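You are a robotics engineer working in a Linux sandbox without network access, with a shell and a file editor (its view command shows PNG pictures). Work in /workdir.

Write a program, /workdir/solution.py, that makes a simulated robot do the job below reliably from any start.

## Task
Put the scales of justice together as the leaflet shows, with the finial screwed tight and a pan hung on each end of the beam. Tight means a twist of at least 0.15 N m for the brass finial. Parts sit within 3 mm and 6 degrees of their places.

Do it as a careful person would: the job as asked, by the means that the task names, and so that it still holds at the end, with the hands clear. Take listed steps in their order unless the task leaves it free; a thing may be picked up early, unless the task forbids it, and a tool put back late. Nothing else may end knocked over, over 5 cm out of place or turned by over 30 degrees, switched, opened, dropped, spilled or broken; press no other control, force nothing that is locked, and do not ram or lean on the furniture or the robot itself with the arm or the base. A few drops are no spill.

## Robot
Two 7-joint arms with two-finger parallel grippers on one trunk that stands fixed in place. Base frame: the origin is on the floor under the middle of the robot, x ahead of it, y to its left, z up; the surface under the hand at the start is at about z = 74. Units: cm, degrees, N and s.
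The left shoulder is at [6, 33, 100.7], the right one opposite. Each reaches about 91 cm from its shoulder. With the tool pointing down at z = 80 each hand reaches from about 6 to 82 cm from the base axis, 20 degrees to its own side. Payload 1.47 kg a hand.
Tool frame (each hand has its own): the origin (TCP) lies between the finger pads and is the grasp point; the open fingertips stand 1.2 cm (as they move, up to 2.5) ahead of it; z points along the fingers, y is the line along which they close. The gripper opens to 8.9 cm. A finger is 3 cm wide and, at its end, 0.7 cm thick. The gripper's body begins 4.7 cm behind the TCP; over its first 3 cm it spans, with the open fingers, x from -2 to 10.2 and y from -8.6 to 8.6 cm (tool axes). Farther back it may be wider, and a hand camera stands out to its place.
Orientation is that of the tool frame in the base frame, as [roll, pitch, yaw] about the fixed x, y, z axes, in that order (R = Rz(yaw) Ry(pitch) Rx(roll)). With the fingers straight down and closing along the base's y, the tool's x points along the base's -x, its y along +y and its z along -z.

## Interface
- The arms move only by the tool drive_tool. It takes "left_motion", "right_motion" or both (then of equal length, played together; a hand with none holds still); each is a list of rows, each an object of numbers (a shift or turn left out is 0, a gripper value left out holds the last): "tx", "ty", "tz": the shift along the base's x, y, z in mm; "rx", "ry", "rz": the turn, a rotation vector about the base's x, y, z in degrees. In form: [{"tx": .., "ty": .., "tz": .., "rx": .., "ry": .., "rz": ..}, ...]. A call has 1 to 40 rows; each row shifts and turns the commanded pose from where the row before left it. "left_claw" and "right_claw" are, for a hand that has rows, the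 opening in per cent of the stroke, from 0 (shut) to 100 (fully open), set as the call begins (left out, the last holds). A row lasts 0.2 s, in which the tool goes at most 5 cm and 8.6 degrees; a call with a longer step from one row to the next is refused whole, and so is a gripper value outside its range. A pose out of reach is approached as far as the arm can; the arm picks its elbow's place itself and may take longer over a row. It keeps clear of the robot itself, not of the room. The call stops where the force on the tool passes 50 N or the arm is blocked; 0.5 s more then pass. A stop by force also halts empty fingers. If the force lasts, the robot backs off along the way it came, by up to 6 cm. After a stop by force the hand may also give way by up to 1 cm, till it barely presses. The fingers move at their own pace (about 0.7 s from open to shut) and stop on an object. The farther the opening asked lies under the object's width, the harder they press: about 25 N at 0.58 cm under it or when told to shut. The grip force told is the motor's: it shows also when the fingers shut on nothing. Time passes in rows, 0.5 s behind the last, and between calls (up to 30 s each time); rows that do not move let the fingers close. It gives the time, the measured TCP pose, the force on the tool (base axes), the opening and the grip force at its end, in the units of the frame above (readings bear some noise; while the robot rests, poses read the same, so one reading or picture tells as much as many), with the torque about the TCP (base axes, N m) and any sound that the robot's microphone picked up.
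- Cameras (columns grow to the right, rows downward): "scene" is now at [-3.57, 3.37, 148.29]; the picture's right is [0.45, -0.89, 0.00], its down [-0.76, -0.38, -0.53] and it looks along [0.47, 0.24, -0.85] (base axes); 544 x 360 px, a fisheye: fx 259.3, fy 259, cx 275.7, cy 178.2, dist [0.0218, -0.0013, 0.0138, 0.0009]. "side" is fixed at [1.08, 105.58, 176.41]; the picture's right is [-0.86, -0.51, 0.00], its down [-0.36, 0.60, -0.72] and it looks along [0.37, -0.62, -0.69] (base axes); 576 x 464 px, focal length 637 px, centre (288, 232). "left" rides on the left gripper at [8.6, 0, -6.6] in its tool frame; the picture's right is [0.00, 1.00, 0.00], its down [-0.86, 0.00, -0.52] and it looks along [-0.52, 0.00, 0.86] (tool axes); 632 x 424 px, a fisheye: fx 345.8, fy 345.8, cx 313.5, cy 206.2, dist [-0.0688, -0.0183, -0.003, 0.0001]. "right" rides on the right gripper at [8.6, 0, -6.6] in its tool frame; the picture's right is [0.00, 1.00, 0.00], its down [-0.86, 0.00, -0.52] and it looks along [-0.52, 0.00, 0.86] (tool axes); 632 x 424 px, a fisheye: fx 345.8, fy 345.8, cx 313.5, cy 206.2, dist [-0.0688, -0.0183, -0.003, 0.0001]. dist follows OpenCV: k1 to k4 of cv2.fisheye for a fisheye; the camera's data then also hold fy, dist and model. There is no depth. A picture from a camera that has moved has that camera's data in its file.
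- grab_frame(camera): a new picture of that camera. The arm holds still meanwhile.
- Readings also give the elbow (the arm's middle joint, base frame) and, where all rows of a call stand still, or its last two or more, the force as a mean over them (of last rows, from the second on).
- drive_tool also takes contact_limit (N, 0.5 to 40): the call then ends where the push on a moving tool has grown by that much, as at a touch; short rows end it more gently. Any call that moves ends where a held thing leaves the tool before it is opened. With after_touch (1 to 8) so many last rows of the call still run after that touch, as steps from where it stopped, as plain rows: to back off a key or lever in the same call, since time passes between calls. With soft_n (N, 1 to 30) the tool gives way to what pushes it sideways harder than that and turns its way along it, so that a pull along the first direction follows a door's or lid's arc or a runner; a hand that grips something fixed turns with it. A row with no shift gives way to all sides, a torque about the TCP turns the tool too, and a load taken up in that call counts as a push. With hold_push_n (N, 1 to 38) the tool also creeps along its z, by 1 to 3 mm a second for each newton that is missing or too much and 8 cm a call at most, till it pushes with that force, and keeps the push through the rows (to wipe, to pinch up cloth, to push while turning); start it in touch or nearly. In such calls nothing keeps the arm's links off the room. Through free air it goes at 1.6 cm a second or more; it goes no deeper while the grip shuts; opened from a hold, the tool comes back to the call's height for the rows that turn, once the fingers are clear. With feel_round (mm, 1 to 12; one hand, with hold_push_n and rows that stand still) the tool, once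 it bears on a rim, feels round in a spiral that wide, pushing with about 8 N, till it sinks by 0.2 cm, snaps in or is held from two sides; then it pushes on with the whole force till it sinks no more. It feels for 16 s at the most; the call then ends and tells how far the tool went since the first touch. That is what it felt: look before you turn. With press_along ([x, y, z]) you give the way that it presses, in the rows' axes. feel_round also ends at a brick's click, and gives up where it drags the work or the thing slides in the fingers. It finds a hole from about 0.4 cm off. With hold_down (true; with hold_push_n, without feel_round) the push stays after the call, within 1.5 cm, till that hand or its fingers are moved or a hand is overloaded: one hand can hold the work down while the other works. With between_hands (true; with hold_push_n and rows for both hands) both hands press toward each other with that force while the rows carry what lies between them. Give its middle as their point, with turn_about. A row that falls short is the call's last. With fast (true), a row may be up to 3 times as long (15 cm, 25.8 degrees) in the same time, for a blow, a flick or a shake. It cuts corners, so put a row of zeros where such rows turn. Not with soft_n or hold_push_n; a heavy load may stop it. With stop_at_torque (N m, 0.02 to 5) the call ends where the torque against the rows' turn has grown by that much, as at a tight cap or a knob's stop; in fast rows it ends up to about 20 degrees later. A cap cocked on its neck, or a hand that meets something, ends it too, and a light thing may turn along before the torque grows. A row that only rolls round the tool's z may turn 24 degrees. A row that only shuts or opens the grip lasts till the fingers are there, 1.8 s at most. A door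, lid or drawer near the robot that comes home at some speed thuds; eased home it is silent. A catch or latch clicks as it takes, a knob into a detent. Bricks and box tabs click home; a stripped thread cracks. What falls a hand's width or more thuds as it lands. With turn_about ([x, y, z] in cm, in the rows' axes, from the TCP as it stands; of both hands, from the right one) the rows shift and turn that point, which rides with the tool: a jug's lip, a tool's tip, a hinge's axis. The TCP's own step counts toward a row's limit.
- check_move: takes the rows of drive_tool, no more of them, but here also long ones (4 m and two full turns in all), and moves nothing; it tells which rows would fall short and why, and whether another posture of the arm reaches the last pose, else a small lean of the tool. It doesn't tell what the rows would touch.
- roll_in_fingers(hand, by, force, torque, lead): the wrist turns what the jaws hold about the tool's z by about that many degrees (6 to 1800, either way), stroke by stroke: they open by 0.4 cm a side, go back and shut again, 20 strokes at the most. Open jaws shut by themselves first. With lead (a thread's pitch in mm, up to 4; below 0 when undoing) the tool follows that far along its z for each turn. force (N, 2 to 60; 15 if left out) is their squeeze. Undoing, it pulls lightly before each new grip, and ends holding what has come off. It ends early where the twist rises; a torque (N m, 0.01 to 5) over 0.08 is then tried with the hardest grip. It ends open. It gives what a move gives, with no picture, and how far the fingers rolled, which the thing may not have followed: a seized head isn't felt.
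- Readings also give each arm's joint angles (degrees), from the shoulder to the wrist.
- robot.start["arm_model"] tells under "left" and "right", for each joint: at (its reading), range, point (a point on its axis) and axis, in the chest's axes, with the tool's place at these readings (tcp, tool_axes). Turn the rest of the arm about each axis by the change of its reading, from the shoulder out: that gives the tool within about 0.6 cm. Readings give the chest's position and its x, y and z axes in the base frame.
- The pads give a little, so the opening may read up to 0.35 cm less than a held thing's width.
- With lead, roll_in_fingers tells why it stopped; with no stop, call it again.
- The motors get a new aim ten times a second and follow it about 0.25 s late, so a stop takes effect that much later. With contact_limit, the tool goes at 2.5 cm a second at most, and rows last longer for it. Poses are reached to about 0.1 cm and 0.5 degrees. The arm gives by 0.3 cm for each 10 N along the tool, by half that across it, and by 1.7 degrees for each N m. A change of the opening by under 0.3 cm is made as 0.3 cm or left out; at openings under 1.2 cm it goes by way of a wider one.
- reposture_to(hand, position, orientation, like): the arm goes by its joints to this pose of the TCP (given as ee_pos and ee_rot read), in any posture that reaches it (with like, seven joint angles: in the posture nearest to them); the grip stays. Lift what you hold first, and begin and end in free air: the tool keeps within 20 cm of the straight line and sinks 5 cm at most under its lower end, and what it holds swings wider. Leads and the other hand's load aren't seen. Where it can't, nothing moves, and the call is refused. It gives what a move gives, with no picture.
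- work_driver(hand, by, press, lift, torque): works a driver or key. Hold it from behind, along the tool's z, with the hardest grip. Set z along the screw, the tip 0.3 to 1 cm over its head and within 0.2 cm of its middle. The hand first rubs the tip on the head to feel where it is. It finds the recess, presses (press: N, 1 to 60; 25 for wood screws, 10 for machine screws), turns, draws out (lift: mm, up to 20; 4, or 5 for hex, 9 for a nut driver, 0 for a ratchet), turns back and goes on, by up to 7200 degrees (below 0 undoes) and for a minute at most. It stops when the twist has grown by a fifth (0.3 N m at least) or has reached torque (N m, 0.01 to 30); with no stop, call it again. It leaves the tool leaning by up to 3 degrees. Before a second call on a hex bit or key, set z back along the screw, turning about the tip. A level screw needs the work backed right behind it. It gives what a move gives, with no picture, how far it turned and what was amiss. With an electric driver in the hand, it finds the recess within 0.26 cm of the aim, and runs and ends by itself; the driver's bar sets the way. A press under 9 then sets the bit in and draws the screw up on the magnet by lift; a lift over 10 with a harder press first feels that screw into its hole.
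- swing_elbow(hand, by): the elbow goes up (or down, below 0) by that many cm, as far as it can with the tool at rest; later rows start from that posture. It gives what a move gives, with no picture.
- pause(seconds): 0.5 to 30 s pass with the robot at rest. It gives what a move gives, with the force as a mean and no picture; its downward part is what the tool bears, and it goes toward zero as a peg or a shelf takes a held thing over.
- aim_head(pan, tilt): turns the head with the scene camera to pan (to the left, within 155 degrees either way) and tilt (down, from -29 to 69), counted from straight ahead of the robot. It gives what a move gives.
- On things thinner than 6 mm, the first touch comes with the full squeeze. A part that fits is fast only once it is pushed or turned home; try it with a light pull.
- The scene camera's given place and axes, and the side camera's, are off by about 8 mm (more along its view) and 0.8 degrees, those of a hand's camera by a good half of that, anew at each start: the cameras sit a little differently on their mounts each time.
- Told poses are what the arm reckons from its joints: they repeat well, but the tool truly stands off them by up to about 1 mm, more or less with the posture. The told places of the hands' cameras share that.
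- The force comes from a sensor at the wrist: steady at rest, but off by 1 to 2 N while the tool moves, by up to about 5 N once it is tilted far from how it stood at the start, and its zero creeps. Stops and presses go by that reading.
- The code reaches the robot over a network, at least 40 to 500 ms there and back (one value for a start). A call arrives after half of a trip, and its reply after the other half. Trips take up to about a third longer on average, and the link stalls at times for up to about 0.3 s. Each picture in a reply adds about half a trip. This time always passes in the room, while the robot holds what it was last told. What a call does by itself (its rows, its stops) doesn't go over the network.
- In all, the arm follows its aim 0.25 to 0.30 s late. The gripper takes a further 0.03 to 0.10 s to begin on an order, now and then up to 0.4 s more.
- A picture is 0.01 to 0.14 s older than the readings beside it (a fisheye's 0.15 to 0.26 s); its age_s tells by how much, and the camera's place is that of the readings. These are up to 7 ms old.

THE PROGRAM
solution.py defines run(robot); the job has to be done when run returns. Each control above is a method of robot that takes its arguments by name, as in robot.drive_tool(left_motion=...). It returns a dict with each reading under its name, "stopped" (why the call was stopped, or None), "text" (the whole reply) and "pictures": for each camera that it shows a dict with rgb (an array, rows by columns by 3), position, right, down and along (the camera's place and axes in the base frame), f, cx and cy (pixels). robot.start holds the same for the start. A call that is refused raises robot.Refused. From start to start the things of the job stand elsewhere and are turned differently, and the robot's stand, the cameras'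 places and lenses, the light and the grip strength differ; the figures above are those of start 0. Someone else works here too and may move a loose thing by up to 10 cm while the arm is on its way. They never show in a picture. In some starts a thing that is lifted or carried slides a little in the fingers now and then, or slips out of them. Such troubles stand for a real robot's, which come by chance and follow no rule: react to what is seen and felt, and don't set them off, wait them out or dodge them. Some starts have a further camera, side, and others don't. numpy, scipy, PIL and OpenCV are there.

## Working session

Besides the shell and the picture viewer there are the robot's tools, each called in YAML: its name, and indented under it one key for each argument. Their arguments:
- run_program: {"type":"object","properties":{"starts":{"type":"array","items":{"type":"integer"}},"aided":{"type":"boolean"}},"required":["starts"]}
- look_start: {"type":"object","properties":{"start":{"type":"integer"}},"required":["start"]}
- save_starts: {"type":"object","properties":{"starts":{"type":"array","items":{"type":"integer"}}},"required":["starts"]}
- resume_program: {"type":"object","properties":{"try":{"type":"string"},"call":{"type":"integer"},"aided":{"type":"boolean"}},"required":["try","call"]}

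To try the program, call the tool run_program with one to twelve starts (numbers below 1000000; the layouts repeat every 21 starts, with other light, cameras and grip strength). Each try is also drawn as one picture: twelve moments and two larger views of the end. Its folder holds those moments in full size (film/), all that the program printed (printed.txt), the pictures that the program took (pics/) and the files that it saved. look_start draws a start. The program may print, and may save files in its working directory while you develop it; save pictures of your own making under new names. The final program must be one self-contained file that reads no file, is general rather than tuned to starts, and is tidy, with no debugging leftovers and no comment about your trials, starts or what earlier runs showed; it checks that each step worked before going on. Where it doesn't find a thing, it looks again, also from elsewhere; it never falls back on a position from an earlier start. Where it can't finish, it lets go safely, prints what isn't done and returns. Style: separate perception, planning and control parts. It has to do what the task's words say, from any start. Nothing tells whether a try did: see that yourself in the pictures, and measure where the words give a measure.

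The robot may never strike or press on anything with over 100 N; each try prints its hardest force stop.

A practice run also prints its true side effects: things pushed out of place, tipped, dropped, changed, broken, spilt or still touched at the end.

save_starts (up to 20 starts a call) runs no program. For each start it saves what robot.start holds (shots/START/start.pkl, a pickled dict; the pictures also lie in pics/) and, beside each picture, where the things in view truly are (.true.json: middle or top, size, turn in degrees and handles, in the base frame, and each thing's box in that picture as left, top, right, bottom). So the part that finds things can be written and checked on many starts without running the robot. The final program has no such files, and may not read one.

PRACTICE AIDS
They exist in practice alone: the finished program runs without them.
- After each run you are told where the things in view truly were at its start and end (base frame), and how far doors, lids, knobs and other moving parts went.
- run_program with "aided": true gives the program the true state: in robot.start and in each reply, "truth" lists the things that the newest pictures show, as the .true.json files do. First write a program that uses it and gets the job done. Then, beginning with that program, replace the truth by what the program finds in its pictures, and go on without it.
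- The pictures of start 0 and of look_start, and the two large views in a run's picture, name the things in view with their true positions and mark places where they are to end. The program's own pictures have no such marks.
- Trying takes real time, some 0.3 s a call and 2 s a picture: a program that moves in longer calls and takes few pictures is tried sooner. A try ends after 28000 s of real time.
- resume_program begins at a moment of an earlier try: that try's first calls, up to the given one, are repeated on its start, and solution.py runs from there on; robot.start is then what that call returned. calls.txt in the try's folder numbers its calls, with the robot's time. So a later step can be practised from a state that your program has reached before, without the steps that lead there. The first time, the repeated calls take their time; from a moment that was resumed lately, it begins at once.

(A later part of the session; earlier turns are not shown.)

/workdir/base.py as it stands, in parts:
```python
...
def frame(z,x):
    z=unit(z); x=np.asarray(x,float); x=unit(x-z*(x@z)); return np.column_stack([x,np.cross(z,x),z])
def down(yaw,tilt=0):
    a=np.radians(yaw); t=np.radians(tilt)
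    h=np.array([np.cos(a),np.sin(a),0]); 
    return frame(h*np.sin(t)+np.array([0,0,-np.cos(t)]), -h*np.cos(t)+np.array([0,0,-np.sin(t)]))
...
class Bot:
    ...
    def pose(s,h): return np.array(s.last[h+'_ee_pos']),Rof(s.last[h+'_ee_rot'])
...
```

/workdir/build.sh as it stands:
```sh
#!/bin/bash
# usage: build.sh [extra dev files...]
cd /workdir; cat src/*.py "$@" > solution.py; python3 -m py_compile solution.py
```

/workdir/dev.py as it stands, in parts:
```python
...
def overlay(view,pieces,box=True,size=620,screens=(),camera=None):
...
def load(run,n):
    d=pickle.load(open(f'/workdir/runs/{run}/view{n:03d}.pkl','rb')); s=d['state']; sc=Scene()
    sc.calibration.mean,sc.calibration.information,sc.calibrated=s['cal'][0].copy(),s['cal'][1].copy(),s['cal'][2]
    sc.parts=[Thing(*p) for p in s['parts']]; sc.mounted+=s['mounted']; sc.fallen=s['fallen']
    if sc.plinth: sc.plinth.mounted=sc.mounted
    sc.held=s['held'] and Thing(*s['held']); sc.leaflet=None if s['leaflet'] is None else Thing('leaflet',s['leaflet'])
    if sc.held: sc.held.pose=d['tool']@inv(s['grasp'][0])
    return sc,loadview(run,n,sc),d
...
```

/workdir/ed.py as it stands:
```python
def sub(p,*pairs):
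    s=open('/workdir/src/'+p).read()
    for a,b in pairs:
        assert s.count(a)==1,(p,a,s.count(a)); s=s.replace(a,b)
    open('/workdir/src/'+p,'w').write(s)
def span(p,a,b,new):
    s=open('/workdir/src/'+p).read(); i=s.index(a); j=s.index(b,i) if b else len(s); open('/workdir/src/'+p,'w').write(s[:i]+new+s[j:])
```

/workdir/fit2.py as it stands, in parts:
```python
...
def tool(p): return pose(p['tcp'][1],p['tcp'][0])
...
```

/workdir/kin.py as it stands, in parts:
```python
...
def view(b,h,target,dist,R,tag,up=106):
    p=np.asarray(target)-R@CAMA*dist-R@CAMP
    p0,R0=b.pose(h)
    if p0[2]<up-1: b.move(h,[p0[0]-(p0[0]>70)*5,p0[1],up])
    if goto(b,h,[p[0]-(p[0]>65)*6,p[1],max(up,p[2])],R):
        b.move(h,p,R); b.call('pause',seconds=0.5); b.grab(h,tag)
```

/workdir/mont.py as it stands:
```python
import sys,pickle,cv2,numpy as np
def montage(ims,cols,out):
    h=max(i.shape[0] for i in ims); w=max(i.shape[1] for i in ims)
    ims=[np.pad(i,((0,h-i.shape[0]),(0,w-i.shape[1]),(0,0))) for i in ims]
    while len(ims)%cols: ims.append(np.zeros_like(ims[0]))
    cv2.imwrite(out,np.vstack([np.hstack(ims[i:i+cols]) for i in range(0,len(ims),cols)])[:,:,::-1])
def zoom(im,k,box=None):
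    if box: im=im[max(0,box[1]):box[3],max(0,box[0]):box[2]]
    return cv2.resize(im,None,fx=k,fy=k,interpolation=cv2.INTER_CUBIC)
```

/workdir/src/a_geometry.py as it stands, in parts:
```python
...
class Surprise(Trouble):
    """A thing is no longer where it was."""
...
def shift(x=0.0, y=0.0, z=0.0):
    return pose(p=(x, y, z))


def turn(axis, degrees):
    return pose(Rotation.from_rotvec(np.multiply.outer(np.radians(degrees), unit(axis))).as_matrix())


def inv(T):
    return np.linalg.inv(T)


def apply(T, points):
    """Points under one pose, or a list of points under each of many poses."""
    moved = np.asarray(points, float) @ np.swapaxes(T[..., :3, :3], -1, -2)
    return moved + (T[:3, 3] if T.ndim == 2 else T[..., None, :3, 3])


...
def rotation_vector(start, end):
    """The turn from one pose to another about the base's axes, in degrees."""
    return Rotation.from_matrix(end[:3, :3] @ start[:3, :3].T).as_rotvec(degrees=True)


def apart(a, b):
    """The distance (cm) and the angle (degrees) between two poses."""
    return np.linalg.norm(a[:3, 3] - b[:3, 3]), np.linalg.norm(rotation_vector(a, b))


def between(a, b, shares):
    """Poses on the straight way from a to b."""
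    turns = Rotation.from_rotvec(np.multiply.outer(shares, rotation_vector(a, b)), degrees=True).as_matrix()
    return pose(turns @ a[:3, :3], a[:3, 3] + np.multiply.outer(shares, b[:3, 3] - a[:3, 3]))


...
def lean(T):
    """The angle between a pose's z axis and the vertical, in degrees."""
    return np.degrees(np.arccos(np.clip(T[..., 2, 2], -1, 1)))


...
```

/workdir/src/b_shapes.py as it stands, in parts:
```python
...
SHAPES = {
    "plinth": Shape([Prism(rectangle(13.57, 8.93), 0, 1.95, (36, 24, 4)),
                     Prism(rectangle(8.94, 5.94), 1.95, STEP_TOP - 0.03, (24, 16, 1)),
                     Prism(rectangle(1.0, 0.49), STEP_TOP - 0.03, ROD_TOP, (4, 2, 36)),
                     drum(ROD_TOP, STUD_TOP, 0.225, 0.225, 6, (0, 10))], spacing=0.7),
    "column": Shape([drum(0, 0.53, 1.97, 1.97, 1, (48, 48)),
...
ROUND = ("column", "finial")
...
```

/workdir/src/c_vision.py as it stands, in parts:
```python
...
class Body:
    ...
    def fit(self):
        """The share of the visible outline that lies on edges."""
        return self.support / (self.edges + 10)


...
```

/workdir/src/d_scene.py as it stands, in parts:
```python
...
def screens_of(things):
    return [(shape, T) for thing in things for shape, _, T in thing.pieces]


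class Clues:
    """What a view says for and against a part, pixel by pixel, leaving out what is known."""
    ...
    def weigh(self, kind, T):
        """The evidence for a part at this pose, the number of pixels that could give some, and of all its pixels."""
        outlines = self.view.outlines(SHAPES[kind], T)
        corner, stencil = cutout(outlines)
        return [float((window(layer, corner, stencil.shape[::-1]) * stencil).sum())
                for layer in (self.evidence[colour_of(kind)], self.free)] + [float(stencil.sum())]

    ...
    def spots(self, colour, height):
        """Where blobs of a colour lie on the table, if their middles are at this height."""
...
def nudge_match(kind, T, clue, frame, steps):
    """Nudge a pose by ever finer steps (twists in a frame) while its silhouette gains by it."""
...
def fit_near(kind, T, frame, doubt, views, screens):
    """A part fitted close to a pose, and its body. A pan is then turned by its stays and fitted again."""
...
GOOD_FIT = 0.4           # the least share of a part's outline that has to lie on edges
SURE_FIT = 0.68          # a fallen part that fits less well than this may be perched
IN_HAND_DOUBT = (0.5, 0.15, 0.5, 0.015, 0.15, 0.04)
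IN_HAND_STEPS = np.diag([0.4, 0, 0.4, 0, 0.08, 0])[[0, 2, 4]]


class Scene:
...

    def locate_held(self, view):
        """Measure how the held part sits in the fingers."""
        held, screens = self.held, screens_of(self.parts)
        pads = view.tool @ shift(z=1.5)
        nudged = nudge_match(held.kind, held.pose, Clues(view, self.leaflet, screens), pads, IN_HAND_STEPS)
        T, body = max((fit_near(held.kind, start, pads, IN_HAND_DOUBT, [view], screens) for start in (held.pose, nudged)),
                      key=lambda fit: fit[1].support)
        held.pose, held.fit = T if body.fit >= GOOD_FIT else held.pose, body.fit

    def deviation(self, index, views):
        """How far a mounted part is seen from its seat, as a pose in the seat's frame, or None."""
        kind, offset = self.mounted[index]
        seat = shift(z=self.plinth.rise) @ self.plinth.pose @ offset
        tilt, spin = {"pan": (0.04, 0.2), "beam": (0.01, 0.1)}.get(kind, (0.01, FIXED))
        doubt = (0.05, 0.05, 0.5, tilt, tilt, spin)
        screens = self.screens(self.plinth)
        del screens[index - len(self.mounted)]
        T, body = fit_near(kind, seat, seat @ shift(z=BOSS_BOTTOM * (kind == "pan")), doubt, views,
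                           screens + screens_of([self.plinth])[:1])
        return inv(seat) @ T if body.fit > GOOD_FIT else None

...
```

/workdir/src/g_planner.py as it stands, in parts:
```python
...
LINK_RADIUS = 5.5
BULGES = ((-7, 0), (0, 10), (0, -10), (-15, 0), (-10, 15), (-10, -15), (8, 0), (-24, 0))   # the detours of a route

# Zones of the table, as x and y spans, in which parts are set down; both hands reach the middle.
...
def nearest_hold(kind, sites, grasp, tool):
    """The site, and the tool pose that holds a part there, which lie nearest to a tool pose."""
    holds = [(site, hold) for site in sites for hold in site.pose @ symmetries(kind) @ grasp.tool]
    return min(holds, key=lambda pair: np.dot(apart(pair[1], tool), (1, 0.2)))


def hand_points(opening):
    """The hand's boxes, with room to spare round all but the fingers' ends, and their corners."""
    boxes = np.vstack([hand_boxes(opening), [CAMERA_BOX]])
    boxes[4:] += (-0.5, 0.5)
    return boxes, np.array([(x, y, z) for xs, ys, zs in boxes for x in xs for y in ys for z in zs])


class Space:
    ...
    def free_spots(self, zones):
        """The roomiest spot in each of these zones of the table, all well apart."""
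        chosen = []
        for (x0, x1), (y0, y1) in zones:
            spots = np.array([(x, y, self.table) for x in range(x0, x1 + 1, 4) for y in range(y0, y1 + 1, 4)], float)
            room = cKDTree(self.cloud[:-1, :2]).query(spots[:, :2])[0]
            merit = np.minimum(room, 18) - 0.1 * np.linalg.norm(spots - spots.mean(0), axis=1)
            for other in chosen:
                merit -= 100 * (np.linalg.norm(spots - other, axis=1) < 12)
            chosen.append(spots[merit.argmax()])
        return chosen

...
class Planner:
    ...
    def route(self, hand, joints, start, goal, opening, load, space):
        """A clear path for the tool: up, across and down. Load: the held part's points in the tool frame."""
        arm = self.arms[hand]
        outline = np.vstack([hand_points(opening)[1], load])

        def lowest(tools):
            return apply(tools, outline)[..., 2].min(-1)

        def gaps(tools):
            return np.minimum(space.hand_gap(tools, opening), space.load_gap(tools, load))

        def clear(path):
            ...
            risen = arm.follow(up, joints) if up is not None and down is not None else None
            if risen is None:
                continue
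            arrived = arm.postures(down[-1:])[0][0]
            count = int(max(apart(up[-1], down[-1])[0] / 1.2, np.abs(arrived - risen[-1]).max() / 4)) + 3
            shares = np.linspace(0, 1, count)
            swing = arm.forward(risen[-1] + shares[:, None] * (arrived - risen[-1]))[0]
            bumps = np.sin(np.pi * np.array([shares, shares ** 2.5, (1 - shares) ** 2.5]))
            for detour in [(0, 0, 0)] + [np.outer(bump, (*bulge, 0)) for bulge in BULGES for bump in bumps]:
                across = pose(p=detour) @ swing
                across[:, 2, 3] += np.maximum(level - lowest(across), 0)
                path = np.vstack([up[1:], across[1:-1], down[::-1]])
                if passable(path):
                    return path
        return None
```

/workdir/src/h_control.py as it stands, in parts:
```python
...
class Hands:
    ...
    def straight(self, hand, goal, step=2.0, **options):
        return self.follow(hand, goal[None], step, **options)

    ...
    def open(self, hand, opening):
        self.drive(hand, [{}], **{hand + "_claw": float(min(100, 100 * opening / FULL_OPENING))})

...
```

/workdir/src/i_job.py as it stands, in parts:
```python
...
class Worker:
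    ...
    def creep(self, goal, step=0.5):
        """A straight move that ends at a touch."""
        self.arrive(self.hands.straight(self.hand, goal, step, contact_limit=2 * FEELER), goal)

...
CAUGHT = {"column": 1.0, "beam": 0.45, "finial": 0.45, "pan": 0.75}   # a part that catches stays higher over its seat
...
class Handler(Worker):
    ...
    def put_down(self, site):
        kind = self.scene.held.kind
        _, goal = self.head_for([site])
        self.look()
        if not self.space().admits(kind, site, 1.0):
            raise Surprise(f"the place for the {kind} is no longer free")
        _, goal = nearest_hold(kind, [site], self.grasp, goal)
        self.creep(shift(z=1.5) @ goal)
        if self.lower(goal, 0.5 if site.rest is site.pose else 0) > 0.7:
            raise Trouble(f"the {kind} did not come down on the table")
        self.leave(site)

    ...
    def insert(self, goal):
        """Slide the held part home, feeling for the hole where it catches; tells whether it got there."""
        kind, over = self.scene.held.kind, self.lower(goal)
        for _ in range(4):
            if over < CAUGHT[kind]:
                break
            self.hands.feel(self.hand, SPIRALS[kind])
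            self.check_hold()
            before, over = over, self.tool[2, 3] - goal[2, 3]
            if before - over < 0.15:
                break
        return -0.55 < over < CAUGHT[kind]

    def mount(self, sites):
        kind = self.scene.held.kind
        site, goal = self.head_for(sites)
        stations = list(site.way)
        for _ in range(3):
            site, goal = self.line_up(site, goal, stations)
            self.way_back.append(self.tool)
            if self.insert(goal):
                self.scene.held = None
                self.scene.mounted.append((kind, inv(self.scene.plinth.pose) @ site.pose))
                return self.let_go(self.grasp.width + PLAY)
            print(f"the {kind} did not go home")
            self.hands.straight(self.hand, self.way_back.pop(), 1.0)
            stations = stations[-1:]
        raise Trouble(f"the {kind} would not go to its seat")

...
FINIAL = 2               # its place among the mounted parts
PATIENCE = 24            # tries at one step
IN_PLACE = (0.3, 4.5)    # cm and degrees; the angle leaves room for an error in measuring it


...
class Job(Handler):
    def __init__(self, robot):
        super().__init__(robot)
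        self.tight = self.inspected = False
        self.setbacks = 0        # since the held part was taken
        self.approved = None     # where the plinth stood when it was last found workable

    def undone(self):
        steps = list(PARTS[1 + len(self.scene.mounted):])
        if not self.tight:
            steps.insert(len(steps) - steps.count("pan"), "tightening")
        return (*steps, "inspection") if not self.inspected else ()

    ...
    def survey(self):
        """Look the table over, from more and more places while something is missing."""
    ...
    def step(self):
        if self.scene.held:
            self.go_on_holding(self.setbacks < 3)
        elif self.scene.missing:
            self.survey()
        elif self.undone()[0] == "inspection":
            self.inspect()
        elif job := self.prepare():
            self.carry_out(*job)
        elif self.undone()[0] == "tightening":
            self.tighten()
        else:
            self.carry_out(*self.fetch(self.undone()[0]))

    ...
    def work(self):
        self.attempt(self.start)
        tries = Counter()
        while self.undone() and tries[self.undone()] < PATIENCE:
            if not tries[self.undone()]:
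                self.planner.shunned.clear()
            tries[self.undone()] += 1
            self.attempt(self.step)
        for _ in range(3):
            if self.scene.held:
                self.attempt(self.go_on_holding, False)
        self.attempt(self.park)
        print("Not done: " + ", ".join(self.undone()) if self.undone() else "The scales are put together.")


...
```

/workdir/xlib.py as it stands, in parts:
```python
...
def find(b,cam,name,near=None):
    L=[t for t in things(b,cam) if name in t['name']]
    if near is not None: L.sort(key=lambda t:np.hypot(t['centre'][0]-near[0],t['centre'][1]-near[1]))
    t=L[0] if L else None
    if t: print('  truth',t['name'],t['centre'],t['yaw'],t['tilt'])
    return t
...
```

```bash
cd /workdir; cat > t3.py <<'E'
from dev import *
sc,v,d=load('025_start35',15)
print([t for t in d['truth'] if 'column' in t['name']], sc.held.middle)
ims=[overlay(v,sc.held.pieces,box=False)]
pads=v.tool@shift(z=1.5)
for ang in range(-40,41,8):
    T=pads@turn(Y,ang)@inv(pads)@sc.held.pose
    T2,b=fit_near('column',T,pads,IN_HAND_DOUBT,[v],screens_of(sc.parts))
    print(ang,round(Clues(v,sc.leaflet,screens_of(sc.parts)).weigh('column',T)[0]),round(b.fit,2),round(b.support),lean(T2).round(1),apply(T2,SHAPES['column'].middle))
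montage(ims,1,'v/a.png')
E
python3 t3.py
```

```text
[{'name': 'reeded column', 'centre': [57.9, -7.9, 77.5], 'size': [4.0, 4.0, 11.0], 'yaw': -156.0, 'tilt': 74, 'foot_top_z': [73.4, 81.5]}] [57.98  -7.997 78.29 ]
-40 3769 0.23 17 129.4 [58.092 -8.239 78.838]
-32 3797 0.27 20 117.5 [57.897 -8.008 78.827]
-24 3756 0.28 21 111.7 [57.903 -7.934 78.754]
-16 3767 0.31 23 110.4 [57.911 -7.928 78.84 ]
-8 3861 0.3 22 109.0 [57.926 -7.917 79.097]
0 4007 0.31 38 92.7 [58.056 -8.088 78.706]
8 4079 0.28 36 83.8 [57.989 -7.869 78.204]
16 4194 0.68 102 74.6 [57.914 -7.856 77.829]
24 4105 0.43 66 68.3 [57.951 -7.947 78.236]
32 3458 0.27 41 58.6 [58.011 -8.168 77.932]
40 2729 0.24 35 53.7 [57.715 -7.718 78.057]
```

View /workdir/v/a.png

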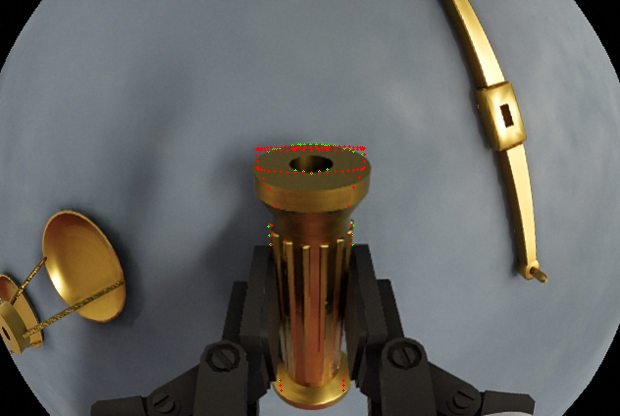

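```bash
cd /workdir; cat > t.py <<'E'
from ed import *
span('d_scene.py','    def locate_held(self, view):','    def deviation(','''    def locate_held(self, view):
        """Measure how the held part sits in the fingers; if it fits badly, it may have swung between the pads."""
        held, screens, fits = self.held, screens_of(self.parts), []
        pads = view.tool @ shift(z=1.5)
        nudged = nudge_match(held.kind, held.pose, Clues(view, self.leaflet, screens), pads, IN_HAND_STEPS)
        for starts in ((held.pose, nudged), pads @ turn(Y, IN_HAND_SWINGS) @ inv(pads) @ held.pose):
            fits += [fit_near(held.kind, start, pads, IN_HAND_DOUBT, [view], screens) for start in starts]
            T, body = max(fits, key=lambda fit: fit[1].support)
            if body.fit > FAIR_FIT:
                break
        held.pose, held.fit = T if body.fit >= GOOD_FIT else held.pose, body.fit

''')
sub('d_scene.py',("SURE_FIT = 0.68 ","FAIR_FIT = 0.58          # a held part that fits less well than this is tried in other attitudes\nSURE_FIT = 0.68 "),
("IN_HAND_STEPS = np.diag([0.4, 0, 0.4, 0, 0.08, 0])[[0, 2, 4]]\n","IN_HAND_STEPS = np.diag([0.4, 0, 0.4, 0, 0.08, 0])[[0, 2, 4]]\nIN_HAND_SWINGS = np.setdiff1d(np.arange(-42, 43, 7), 0)\n"))
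E
cat ed.py; python3 t.py; grep -n -A14 "def locate_held" src/d_scene.py; grep -h "locate_held" runs/025*/out.txt | awk '{print $NF}' | sort | uniq -c | tr '\n' ' '
```

```text
def sub(p,*pairs):
    s=open('/workdir/src/'+p).read()
    for a,b in pairs:
        assert s.count(a)==1,(p,a,s.count(a)); s=s.replace(a,b)
    open('/workdir/src/'+p,'w').write(s)
def span(p,a,b,new):
    s=open('/workdir/src/'+p).read(); i=s.index(a); j=s.index(b,i) if b else len(s); open('/workdir/src/'+p,'w').write(s[:i]+new+s[j:])
381:    def locate_held(self, view):
382-        """Measure how the held part sits in the fingers; if it fits badly, it may have swung between the pads."""
383-        held, screens, fits = self.held, screens_of(self.parts), []
384-        pads = view.tool @ shift(z=1.5)
385-        nudged = nudge_match(held.kind, held.pose, Clues(view, self.leaflet, screens), pads, IN_HAND_STEPS)
386-        for starts in ((held.pose, nudged), pads @ turn(Y, IN_HAND_SWINGS) @ inv(pads) @ held.pose):
387-            fits += [fit_near(held.kind, start, pads, IN_HAND_DOUBT, [view], screens) for start in starts]
388-            T, body = max(fits, key=lambda fit: fit[1].support)
389-            if body.fit > FAIR_FIT:
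390-                break
391-        held.pose, held.fit = T if body.fit >= GOOD_FIT else held.pose, body.fit
392-
393-    def deviation(self, index, views):
394-        """How far a mounted part is seen from its seat, as a pose in the seat's frame, or None."""
395-        kind, offset = self.mounted[index]
      1 0.30       1 0.33       1 0.34       1 0.35       1 0.36       1 0.38       1 0.39       1 0.55       3 0.61       1 0.62       3 0.64       2 0.65       3 0.66       8 0.67       5 0.68       3 0.69       4 0.70       3 0.71       3 0.72       3 0.73       1 0.74       3 0.75       6 0.76       5 0.77       5 0.78       8 0.79       6 0.80       4 0.81       2 0.82       7 0.83       4 0.84       3 0.85      11 0.86       9 0.87      12 0.88       9 0.89       9 0.90      16 0.91      11 0.92       4 0.93       2 0.94 
```

```bash
cd /workdir; cat > t3.py <<'E'
from dev import *
import re
for f in sorted(glob.glob('runs/025*/out.txt')):
    L=open(f).read().split('\n'); run=f.split('/')[1]
    for i,l in enumerate(L):
        if l.startswith('  locate_held') and float(l.split()[-1])<0.6:
            n=int(L[i-1].split()[1]); sc,v,d=load(run,n); k=sc.held.kind
            t=time.time(); sc.locate_held(v); t=time.time()-t
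            tr=[x for x in d['truth'] if k in x['name']]
            tr=min(tr,key=lambda x:np.linalg.norm(sc.held.middle-x['centre'])) if tr else None
            print(run,n,k,'old',l.split()[-1],l[l.find('lean'):][:10],'new %.2f lean %.1f'%(sc.held.fit,lean(sc.held.pose)),'%.1fs'%t,tr and ((sc.held.middle-tr['centre']).round(2),tr['tilt']))
E
python3 t3.py
```

```text
025_start35 15 column old 0.38 lean 91.8  new 0.77 lean 73.7 0.8s (array([0.  , 0.03, 0.15]), 74)
025_start35 16 column old 0.36 lean 91.8  new 0.72 lean 75.5 0.8s (array([-0.04, -0.  ,  0.39]), 75)
025_start35 17 column old 0.33 lean 91.3  new 0.69 lean 75.3 0.8s (array([-0.  ,  0.  ,  0.37]), 75)
025_start35 18 column old 0.39 lean 91.8  new 0.71 lean 76.8 0.8s (array([0.02, 0.03, 0.37]), 76)
025_start35 19 column old 0.35 lean 91.6  new 0.66 lean 76.7 0.8s (array([-0.04,  0.07,  0.36]), 76)
025_start35 20 column old 0.30 lean 91.6  new 0.67 lean 77.6 0.8s (array([-0.03,  0.03,  0.38]), 77)
025_start35 21 column old 0.34 lean 91.6  new 0.71 lean 79.1 0.9s (array([ 0.02, -0.01,  0.18]), 79)
025_start53 22 finial old 0.55 lean 2.2 i new 0.62 lean 6.1 0.6s (array([-0.11,  0.12, -0.03]), 0)
```

```bash
cd /workdir; cat > t.py <<'E'
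from ed import *
sub('d_scene.py',("FAIR_FIT = 0.58 ","FAIR_FIT = 0.5  "))
sub('i_job.py',('''        _, goal = nearest_hold(kind, [site], self.grasp, goal)
        self.creep(shift(z=1.5) @ goal)
''','''        before, (_, goal) = goal, nearest_hold(kind, [site], self.grasp, goal)
        distance, angle = apart(before, goal)
        if distance > 1.5 or angle > 10:
            raise Surprise(f"the {kind} has shifted in the fingers")
        self.creep(shift(z=1.5) @ goal)
'''),
('''        return -0.55 < over < CAUGHT[kind]

''','''        return -0.55 < over < CAUGHT[kind]

    def square_up(self, goal):
        """Undo the turn that feeling round may have given the held part."""
        axis, degrees = shift(*(self.tool @ inv(self.grasp.tool))[:3, 3]), rotation_vector(self.tool, goal)[2]
        if abs(degrees) > 0.7:
            self.hands.turn_lightly(self.hand, between(self.tool, axis @ turn(Z, degrees) @ inv(axis) @ self.tool,
                                                       np.linspace(0, 1, 8)))

'''),
('''            if self.insert(goal):
''','''            if self.insert(goal):
                if kind not in ROUND:
                    self.square_up(goal)
'''))
E
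python3 t.py; cat src/e_kinematics.py; cat mock.py
```

```text
# ---------------------------------------------------------------------------
# Planning: the arms' kinematics
# ---------------------------------------------------------------------------

WRIST_LENGTH = 24.7      # from the TCP back to the wrist
WRIST_OFFSET = 7.6       # from the tool's axis to the wrist
LONGEST_STRETCH = 64.2   # from the shoulder to the wrist, a little short of straight
BASE_ROOM = (14, 23)     # how far the wrist keeps from the upright base of its own arm and of the other one
TURN_WEIGHT = 20.0       # cm that count as much as one radian


class Arm:
    """Forward and inverse kinematics of one arm, for many postures at once."""

    def __init__(self, start, hand):
        model = start["arm_model"][hand]
        chest = pose(np.transpose(start["chest axes"]), start["chest position"])
        self.at = np.array(model["at"])
        self.low, self.high = np.transpose(model["range"])
        self.points = apply(chest, model["point"])
        self.axes = unit(np.array(model["axis"]) @ chest[:3, :3].T)
        self.crosses = np.cross(np.eye(3), self.axes[:, None])
        tool = chest @ pose(np.transpose(model["tool_axes"]), model["tcp"])
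        self.tool = pose(Rotation.from_matrix(tool[:3, :3]).as_matrix(), tool[:3, 3])
        self.shoulder = self.points[0]
        self.bases = np.array([self.shoulder, apply(chest, start["arm_model"][HANDS[hand == "left"]]["point"][0])])

    def stretch(self, tools):
        """How far the wrist is from the shoulder, at the least, for each pose of the tool."""
        x, y, z = np.einsum("...ij,...i->j...", tools[..., :3, :3], self.shoulder - tools[..., :3, 3])
        return np.hypot(np.hypot(x, y) - WRIST_OFFSET, z + WRIST_LENGTH)

    def crowding(self, joints):
        """How far the wrist reaches into the room round the arms' bases, for each posture."""
        spans = self.forward(joints)[1][:, [4, 6], None] - self.bases
        return (BASE_ROOM - np.linalg.norm(spans[..., :2], axis=-1)).max((1, 2))

    def forward(self, joints):
        """The tool's poses, and a point and the direction of each joint's axis."""
        angles = np.radians(joints - self.at)[..., None, None]
        R, t = np.tile(np.eye(3), (len(joints), 1, 1)), 0
        points, axes = [], []
        for i, cross in enumerate(self.crosses):
            points.append(R @ self.points[i] + t)
            axes.append(R @ self.axes[i])
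            R = R @ (np.eye(3) + np.sin(angles[:, i]) * cross + (1 - np.cos(angles[:, i])) * (cross @ cross))
            t = points[-1] - R @ self.points[i]
        return pose(R, t) @ self.tool, np.stack(points, 1), np.stack(axes, 1)

    def solve(self, tools, joints, rounds, mobility=np.ones(7)):
        """Postures near the given ones for these poses, and whether they get there."""
        for _ in range(rounds):
            reached, points, axes = self.forward(joints)
            turns = np.cross(reached[:, :3, :3], tools[:, :3, :3], axis=1).sum(2) / 2
            error = np.hstack([tools[:, :3, 3] - reached[:, :3, 3], TURN_WEIGHT * turns])
            rates = np.concatenate([np.cross(axes, reached[:, None, :3, 3] - points), TURN_WEIGHT * axes], 2)
            eased = rates * mobility[:, None]
            steps = np.degrees(eased @ np.linalg.solve(rates.transpose(0, 2, 1) @ eased + np.eye(6), error[..., None]))
            joints = joints + steps[..., 0] / np.maximum(1, np.abs(steps).max(1) / 20)
        return joints, np.linalg.norm(error, axis=1) < 0.1

    def postures(self, tools):
        """An elbow-up posture for each pose, and how awkward it is (infinite if out of reach)."""
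        wrist = tools[:, :3, 3] - WRIST_LENGTH * tools[:, :3, 2] - self.shoulder
        joints = np.tile([0.0, 15, 0, 95, 0, 70, 0], (len(tools), 1))
        joints[:, 0] = -np.degrees(np.arctan2(wrist[:, 1], wrist[:, 0]))
        own = inv(self.forward(joints)[0]) @ tools
        joints[:, 6] = np.degrees(np.arctan2(own[:, 1, 0] - own[:, 0, 1], own[:, 0, 0] + own[:, 1, 1]))
        joints[:, 6] *= np.sign(self.axes[6] @ self.tool[:3, 2])
        joints, reached = self.solve(tools, joints, 25, np.array([1, 1, 0.02, 1, 1, 1, 1]))
        joints[:, 6] = (joints[:, 6] + 180) % 360 - 180
        stretch = np.linalg.norm(self.forward(joints)[1][:, 4] - self.shoulder, axis=1)
        elbow, roll, bend, spin = joints[:, 3:].T
        usable = (reached & (stretch < LONGEST_STRETCH) & (elbow > 20) & (bend > -70) & (bend < 135)
                  & (joints > self.low + 15).all(1) & (joints < self.high - 15).all(1) & (self.crowding(joints) < 0))
        cost = (np.maximum(stretch - 60, 0) ** 2 / 20 + (roll / 120) ** 2
                + np.maximum(1 - np.abs(bend) / 25, 0) + (np.maximum(np.abs(spin) - 100, 0) / 55) ** 2)
        return joints, np.where(usable, cost, np.inf)

    def follow(self, tools, joints):
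        """The postures that the arm passes through along these poses, or None."""
        passed = [joints]
        for tool in tools:
            (joints,), (reached,) = self.solve(tool[None], joints[None], 5)
            if not reached or (joints < self.low + 3).any() or (joints > self.high - 3).any():
                return None
            passed.append(joints)
        crowding = self.crowding(np.array(passed))
        return np.array(passed[1:]) if crowding.max() < max(crowding[0], 0) + 2 else None


"""Offline kinematic mock: perfect perception, random drops and moves."""
import os; os.environ['OMP_NUM_THREADS']='1'; os.environ['OPENBLAS_NUM_THREADS']='1'
exec(open('/workdir/dev.py').read())
import traceback
def layout(n):
    st=pickle.load(open(f'/workdir/shots/{n}/start.pkl','rb'))
    if os.path.exists(f'/workdir/layouts.pkl'): return st,pickle.load(open('/workdir/layouts.pkl','rb'))[n]
    raise SystemExit('no layouts')
class MHands(Hands):
    def __init__(s,job,start):
        s.job=job; s.readings=start; s.T={h:Hands.tool(s,h) for h in HANDS}; s.J={h:Hands.joints(s,h) for h in HANDS}; s.W={h:8.9 for h in HANDS}; s.next=0; s.time=0
    def tool(s,h): return s.T[h].copy()
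    def joints(s,h): return s.J[h].copy()
    def opening(s,h): return s.W[h]
    def follow(s,h,path,step=3.5,**o):
        job=s.job; arm=job.planner.arms[h]
        pts=np.vstack([line(a,b) for a,b in zip([s.T[h]]+list(path),path)])
        drop=None
        if job.scene.held and len(path)>6 and job.drops>0 and job.rng.random()<job.pdrop: drop=job.rng.integers(2,len(pts))
        near=job.space().hand_gap(pts,s.W[h]).min()
        if near<-0.05: job.note('  HAND HITS %.2f %s'%(near,traceback.extract_stack()[-3].name+'/'+traceback.extract_stack()[-2].name))
        for i,T in enumerate(pts):
            J=arm.follow(T[None],s.J[h])
            if J is None: J=arm.follow(np.array([T,T,T]),s.J[h]) 
            if J is None: job.note('  SHORT',traceback.extract_stack()[-3].name,traceback.extract_stack()[-2].name,T[:3,3].round(1),s.J[h].round(),arm.stretch(T).round(1)); return 'short'
            s.J[h]=J[-1]; s.T[h]=T.copy()
            if i==drop:
                job.drops-=1; s.W[h]=0; job.fall(job.scene.held,T@inv(job.grasp.tool)); return 'left'
    def reposture(s,h,g,j): s.T[h]=g.copy(); s.J[h]=j.copy()
    def open(s,h,o): s.W[h]=min(o,8.9) if o>0 else s.next
    def feel(s,h,w): pass
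    def screw(s,*a): return True
    def bears_twist(s,*a): return True
class MScene(Scene):
    def survey(s,views):
        s.parts+=s.hidden; s.hidden=[]
        for p in s.parts: p.mounted=s.mounted if p.kind=='plinth' else []
    def update(s,v): pass
    def locate(s,t,v,rise=0): return t in s.parts
    def locate_plinth(s,v): return True
    def locate_held(s,v): pass
    def deviation(s,i,v): return np.eye(4)
class MJob(Job):
    def __init__(s,n,seed=0,drops=0,moves=0,verbose=False):
        st,parts=layout(n)
        class R: start=st
        Job.__init__(s,R); s.hands=MHands(s,st); s.scene=MScene(); s.rng=np.random.default_rng(seed*100+n)
        s.scene.hidden=[Thing(k,T.copy()) for k,T in parts if k!='leaflet']; s.scene.leaflet=Thing('leaflet',dict(parts)['leaflet'])
        s.drops,s.moves,s.pdrop,s.notes,s.verbose=drops,moves,0.3,[],verbose; s.picks=0
    def note(s,*a):
        s.notes.append(' '.join(map(str,a)))
        if s.verbose: _print(*a,flush=True)
    def view(s): return None
    def valid(s,t):
        c=t.cloud
        return Space([p for p in s.scene.parts+s.scene.hidden+[s.scene.leaflet] if p is not t],74).distance(c).min()>0.3 and 25<t.middle[0] and -50<t.middle[1]<70
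    def fall(s,thing,T):
        t=Thing(thing.kind,T); at=t.middle
        if t.kind=='plinth': t.mounted=s.scene.mounted
        while True:
            att=RESTS[t.kind][s.rng.integers(len(RESTS[t.kind]))][0]
            t.pose=shift(*(at[:2]+s.rng.normal(0,4,2)),74)@turn(Z,s.rng.uniform(0,360))@resting(t.kind,att)
            if s.valid(t): break
        s.scene.hidden.append(t); s.note('  FALLS',t.kind,t.middle.round(1),'lean %.0f'%lean(t.pose))
    def pick(s,thing,move):
        s.hands.next=move.grasp.width; s.picks+=1
        if s.moves and s.rng.random()<0.3:
            s.moves-=1; T=thing.pose
            while True:
                a=s.rng.uniform(0,7); thing.pose=shift(9*np.cos(a),9*np.sin(a))@T
                if s.valid(thing): break
            s.note('  MOVED',thing.kind,thing.middle.round(1))
        if s.verbose: _print('  pick',thing.kind,move.hand,'cost %.1f tilt %.0f w %.1f'%(move.cost,180-lean(move.tool),move.grasp.width),move.tool[:3,3].round(1),'->','seat' if move.site.rest is None else 'table',move.site.pose[:3,3].round(1),'lean %.0f'%lean(move.site.pose))
        Job.pick(s,thing,move)
    def lower(s,goal,beyond=0.7):
        s.hands.straight(s.hand,goal); return 0.0
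    def drop_off(s):
        h=s.scene.held; Job.drop_off(s); s.fall(h,s.tool)
_print=print
def trial(n,**k):
    global print
    job=MJob(n,**k); t=time.time()
    print=lambda *a: None if str(a[0]).startswith(('the column sits','the beam sits','the pan sits','the finial sits','the finial is home')) else job.note(*a)
    try: job.work()
    except Exception: job.note(traceback.format_exc())
    print=_print
    from itertools import groupby
    _print(n,k,'%.0fs'%(time.time()-t),'picks',job.picks,'|',' | '.join(m.strip()+('' if c==1 else ' x%d'%c) for m,c in [(m,len(list(g))) for m,g in groupby(job.notes)])[:1500],flush=True)
    return job
if __name__=='__main__':
    a=sys.argv
    for n in eval(a[1]): trial(n,**eval('dict(%s)'%(a[2] if len(a)>2 else '')))
```

```bash
cd /workdir; cat > t.py <<'E'
from ed import *
sub('i_job.py',('''            self.hands.turn_lightly(self.hand, between(self.tool, axis @ turn(Z, degrees) @ inv(axis) @ self.tool,
                                                       np.linspace(0, 1, 8)))
''','''            self.hands.straight(self.hand, axis @ turn(Z, degrees) @ inv(axis) @ self.tool)
'''),
("PATIENCE = 24            # tries at one step\n","PATIENCE = 24            # tries at one step\nSEARCHES = 4             # surveys in a row that may miss a part\n"),
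("        self.setbacks = 0        # since the held part was taken\n","        self.setbacks = 0        # since the held part was taken\n        self.searches = 0        # since all parts were last known\n"),
('''        elif self.scene.missing:
            self.survey()
''','''        elif self.scene.missing:
            self.searches += 1
            self.survey()
            self.searches = 0
'''),
("while self.undone() and tries[self.undone()] < PATIENCE:","while self.undone() and tries[self.undone()] < PATIENCE and self.searches < SEARCHES:"))
sub('g_planner.py',
("BULGES = ((-7, 0), (0, 10), (0, -10), (-15, 0), (-10, 15), (-10, -15), (8, 0), (-24, 0))   # the detours of a route\n",
 "BULGES = ((-7, 0), (0, 10), (0, -10), (-15, 0), (-10, 15), (-10, -15), (8, 0), (16, 0), (-24, 0))   # detours of a route\nTABLE = ((20, -55), (110, 75))   # the corners of its top, roughly\nROLL = 30                # how far a fallen part may roll\n"),
('''def hand_points(opening):''','''def exposure(points):
    """How far a part that fell at these points could roll past the table's edge."""
    xy = np.asarray(points)[..., :2]
    return np.maximum(ROLL - np.minimum(xy - TABLE[0], TABLE[1] - xy).min(-1), 0)


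def hand_points(opening):'''),
("merit = np.minimum(room, 18) - 0.1 * np.linalg.norm(spots - spots.mean(0), axis=1)","merit = np.minimum(room, 18) - 0.1 * np.linalg.norm(spots - spots.mean(0), axis=1) - 0.4 * exposure(spots)"),
('''        """A clear path for the tool: up, across and down. Load: the held part's points in the tool frame."""''',
 '''        """A clear path for the tool: up, across and down.

        The load, a held part's points in the tool frame, is kept away from the table's edges if it can be."""'''),
('''            for detour in [(0, 0, 0)] + [np.outer(bump, (*bulge, 0)) for bulge in BULGES for bump in bumps]:
                across = pose(p=detour) @ swing
                across[:, 2, 3] += np.maximum(level - lowest(across), 0)
''','''            direct = (np.linspace(up[-1], down[-1], count) - swing)[:, :3, 3] * (1, 1, 0)
            detours = [(0, 0, 0), direct] + [np.outer(bump, (*bulge, 0)) for bulge in BULGES for bump in bumps]
            ways = [pose(p=detour) @ swing for detour in detours]
            if len(load):
                ways.sort(key=lambda way: (exposure(way[:, :3, 3]).max() - exposure(way[[0, -1], :3, 3]).max()) // 3)
            for across in ways:
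                across[:, 2, 3] += np.maximum(level - lowest(across), 0)
'''))
E
python3 t.py; cat > t2.py <<'E'
from dev import *
sc,v,d=load('025_start48',int(sys.argv[1]))
E
grep -n "view .* call 30[0-9]$" runs/025_start48/out.txt; (python3 mock.py "range(0,21,2)" "seed=1,drops=3,moves=2" > v/m0.txt 2>&1 &); python3 mock.py "range(1,21,2)" "seed=1,drops=3,moves=2" > v/m1.txt 2>&1 &
sleep 570; cat v/m0.txt v/m1.txt | cut -c1-500
```

```text
413:  view 67 call 300
0 {'seed': 1, 'drops': 3, 'moves': 2} 29s picks 7 | MOVED beam [42.1  8.9 75.2] | the beam has moved | FALLS finial [57.2 16.4 75.9] lean 0 | the finial has left the fingers | The scales are put together.
2 {'seed': 1, 'drops': 3, 'moves': 2} 79s picks 13 | MOVED column [74.5 37.  79.5] | the column has moved | FALLS column [78.9 46.6 79.5] lean 0 | the column has left the fingers | MOVED column [85.2 53.  79.5] | the column has moved | FALLS pan [66.2  5.  76.3] lean 107 | the pan has left the fingers | FALLS pan [67.6  7.1 76.3] lean 107 | the pan has left the fingers | The scales are put together.
4 {'seed': 1, 'drops': 3, 'moves': 2} 47s picks 9 | MOVED beam [53.5 -1.8 75.2] | the beam has moved | FALLS finial [51.   3.8 75.9] lean 0 | the finial has left the fingers | MOVED pan [79.2 34.9 78.3] | the pan has moved | The scales are put together.
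6 {'seed': 1, 'drops': 3, 'moves': 2} 33s picks 5 | FALLS finial [90.9 15.8 75.2] lean 90 | the finial has left the fingers | FALLS column [55.3 21.9 79.5] lean 0 | the column has left the fingers | FALLS column [56.5 25.3 79.5] lean 0 | the column has left the fingers | the finial is out of reach x24 | Not done: finial, tightening, pan, pan, inspection
8 {'seed': 1, 'drops': 3, 'moves': 2} 35s picks 8 | MOVED beam [62.2 -6.  75.2] | the beam has moved | MOVED beam [70.  -1.4 75.2] | the beam has moved | The scales are put together.
10 {'seed': 1, 'drops': 3, 'moves': 2} 50s picks 9 | MOVED finial [70.5 22.4 75.2] | the finial has moved | MOVED finial [77.5 28.1 75.2] | the finial has moved | FALLS pan [65.2 23.6 78.3] lean 0 | the pan has left the fingers | The scales are put together.
12 {'seed': 1, 'drops': 3, 'moves': 2} 59s picks 13 | MOVED column [65.   5.9 79.5] | the column has moved | FALLS column [72.8  3.6 79.5] lean 0 | the column has left the fingers | MOVED beam [77.9  7.9 75.2] | the beam has moved | FALLS pan [81.5 33.2 76.3] lean 107 | the pan has left the fingers | FALLS pan [45.1 33.4 76.3] lean 107 | the pan has left the fingers | The scales are put together.
14 {'seed': 1, 'drops': 3, 'moves': 2} 60s picks 13 | FALLS column [76.4 30.5 75.8] lean 92 | the column has left the fingers | FALLS column [50.5 -0.6 79.5] lean 0 | the column has left the fingers | FALLS beam [ 53.5 -23.2  74.7] lean 121 | the beam has left the fingers | MOVED beam [50.3 -7.  75.2] | the beam has moved | MOVED beam [ 42.2 -11.1  75.2] | the beam has moved | The scales are put together.
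16 {'seed': 1, 'drops': 3, 'moves': 2} 103s picks 13 | MOVED column [75.  28.5 79.5] | the column has moved | FALLS pan [ 48.8 -26.1  76.3] lean 107 | the pan has left the fingers | MOVED pan [ 52.7 -33.8  76.3] | the pan has moved | FALLS pan [44.6  9.9 76.3] lean 107 | the pan has left the fingers | The scales are put together.
18 {'seed': 1, 'drops': 3, 'moves': 2} 72s picks 10 | MOVED beam [ 67.5 -16.6  75.2] | the beam has moved | MOVED beam [ 67.5 -25.6  75.2] | the beam has moved | FALLS pan [ 62.7 -22.6  76.3] lean 107 | the pan has left the fingers | The scales are put together.
1 {'seed': 1, 'drops': 3, 'moves': 2} 43s picks 8 | MOVED finial [77.9 60.7 75.2] | the finial has moved | FALLS finial [53.9 -6.6 75.9] lean 0 | the finial has left the fingers | The scales are put together.
3 {'seed': 1, 'drops': 3, 'moves': 2} 89s picks 13 | FALLS column [56.8 28.4 79.5] lean 0 | the column has left the fingers | MOVED column [56.1 19.4 79.5] | the column has moved | FALLS finial [49.9 -2.2 75.2] lean 90 | the finial has left the fingers | MOVED finial [58.6  0.1 75.2] | the finial has moved | FALLS pan [63.  18.1 76.3] lean 107 | the pan has left the fingers | The scales are put together.
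5 {'seed': 1, 'drops': 3, 'moves': 2} 65s picks 11 | FALLS column [62.3 14.6 75.8] lean 92 | the column has left the fingers | FALLS pan [69.9 35.1 76.3] lean 107 | the pan has left the fingers | The scales are put together.
7 {'seed': 1, 'drops': 3, 'moves': 2} 115s picks 15 | MOVED finial [59.4 39.9 75.2] | the finial has moved | FALLS finial [70.1 30.6 75.9] lean 0 | the finial has left the fingers | MOVED finial [72.6 22.  75.9] | the finial has moved | FALLS pan [66.8 27.1 76.3] lean 107 | the pan has left the fingers | FALLS pan [55.4 -4.4 76.3] lean 107 | the pan has left the fingers | The scales are put together.
9 {'seed': 1, 'drops': 3, 'moves': 2} 115s picks 10 | FALLS finial [57.8 19.1 75.2] lean 90 | the finial has left the fingers | FALLS pan [ 52.2 -16.3  76.3] lean 107 | the pan has left the fingers | FALLS pan [ 52.5 -17.1  76.3] lean 107 | the pan has left the fingers | MOVED pan [ 61.5 -17.1  76.3] | the pan has moved | The scales are put together.
11 {'seed': 1, 'drops': 3, 'moves': 2} 75s picks 14 | MOVED column [47.1 36.9 79.5] | the column has moved | FALLS beam [ 66.6 -21.   74.7] lean 121 | the beam has left the fingers | HAND HITS -1.00 creep/straight | FALLS beam [48.1 -9.5 75. ] lean 90 | the beam has left the fingers | MOVED beam [58.6 -2.6 75.2] | the beam has moved | FALLS pan [80.6  2.5 78.3] lean 0 | the pan has left the fingers | The scales are put together.
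```

```bash
cd /workdir; sleep 200; tail -n 2 v/m0.txt | cut -c1-400; tail -n 4 v/m1.txt | cut -c1-400; pgrep -f mock.py; ./build.sh log.py; python3 -c "import solution"; df -h . | tail -1
```

```text
18 {'seed': 1, 'drops': 3, 'moves': 2} 72s picks 10 | MOVED beam [ 67.5 -16.6  75.2] | the beam has moved | MOVED beam [ 67.5 -25.6  75.2] | the beam has moved | FALLS pan [ 62.7 -22.6  76.3] lean 107 | the pan has left the fingers | The scales are put together.
20 {'seed': 1, 'drops': 3, 'moves': 2} 63s picks 12 | FALLS column [58.5 41.1 79.5] lean 0 | the column has left the fingers | MOVED finial [55.  41.9 75.2] | the finial has moved | FALLS finial [60.2 42.2 75.9] lean 0 | the finial has left the fingers | MOVED finial [69.  40.7 75.9] | the finial has moved | FALLS finial [67.9 39.9 75.2] lean 90 | the finial has left the fingers | The scales are p
13 {'seed': 1, 'drops': 3, 'moves': 2} 86s picks 13 | MOVED column [55.1 21.  79.5] | the column has moved | MOVED column [51.3 12.9 79.5] | the column has moved | FALLS finial [45.5  4.9 75.2] lean 90 | the finial has left the fingers | FALLS finial [47.  -1.1 75.2] lean 90 | the finial has left the fingers | FALLS pan [48.1  0.4 76.3] lean 107 | the pan has left the fingers | The scales are put 
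15 {'seed': 1, 'drops': 3, 'moves': 2} 57s picks 9 | MOVED finial [55.2 -2.4 75.2] | the finial has moved | FALLS finial [ 44.6 -16.6  75.2] lean 90 | the finial has left the fingers | MOVED finial [ 35.7 -15.5  75.2] | the finial has moved | The scales are put together.
17 {'seed': 1, 'drops': 3, 'moves': 2} 74s picks 14 | FALLS column [54.9 35.  79.5] lean 180 | the column has left the fingers | MOVED column [58.9 -1.1 75.8] | the column has moved | FALLS beam [59.8 10.6 74.7] lean 121 | the beam has left the fingers | FALLS beam [59.5  4.1 74.7] lean 121 | the beam has left the fingers | MOVED beam [62.  12.8 74.7] | the beam has moved | The scales are put toge
19 {'seed': 1, 'drops': 3, 'moves': 2} 58s picks 12 | FALLS beam [48.4  2.2 74.7] lean 121 | the beam has left the fingers | MOVED beam [70.9 -5.  75.2] | the beam has moved | MOVED beam [ 70.8 -14.   75.2] | the beam has moved | FALLS finial [48.  -8.4 75.2] lean 90 | the finial has left the fingers | FALLS finial [ 47.5 -17.7  75.9] lean 0 | the finial has left the fingers | The scales are put t
/dev/vda        252G  3.3G   78G   4% /
```

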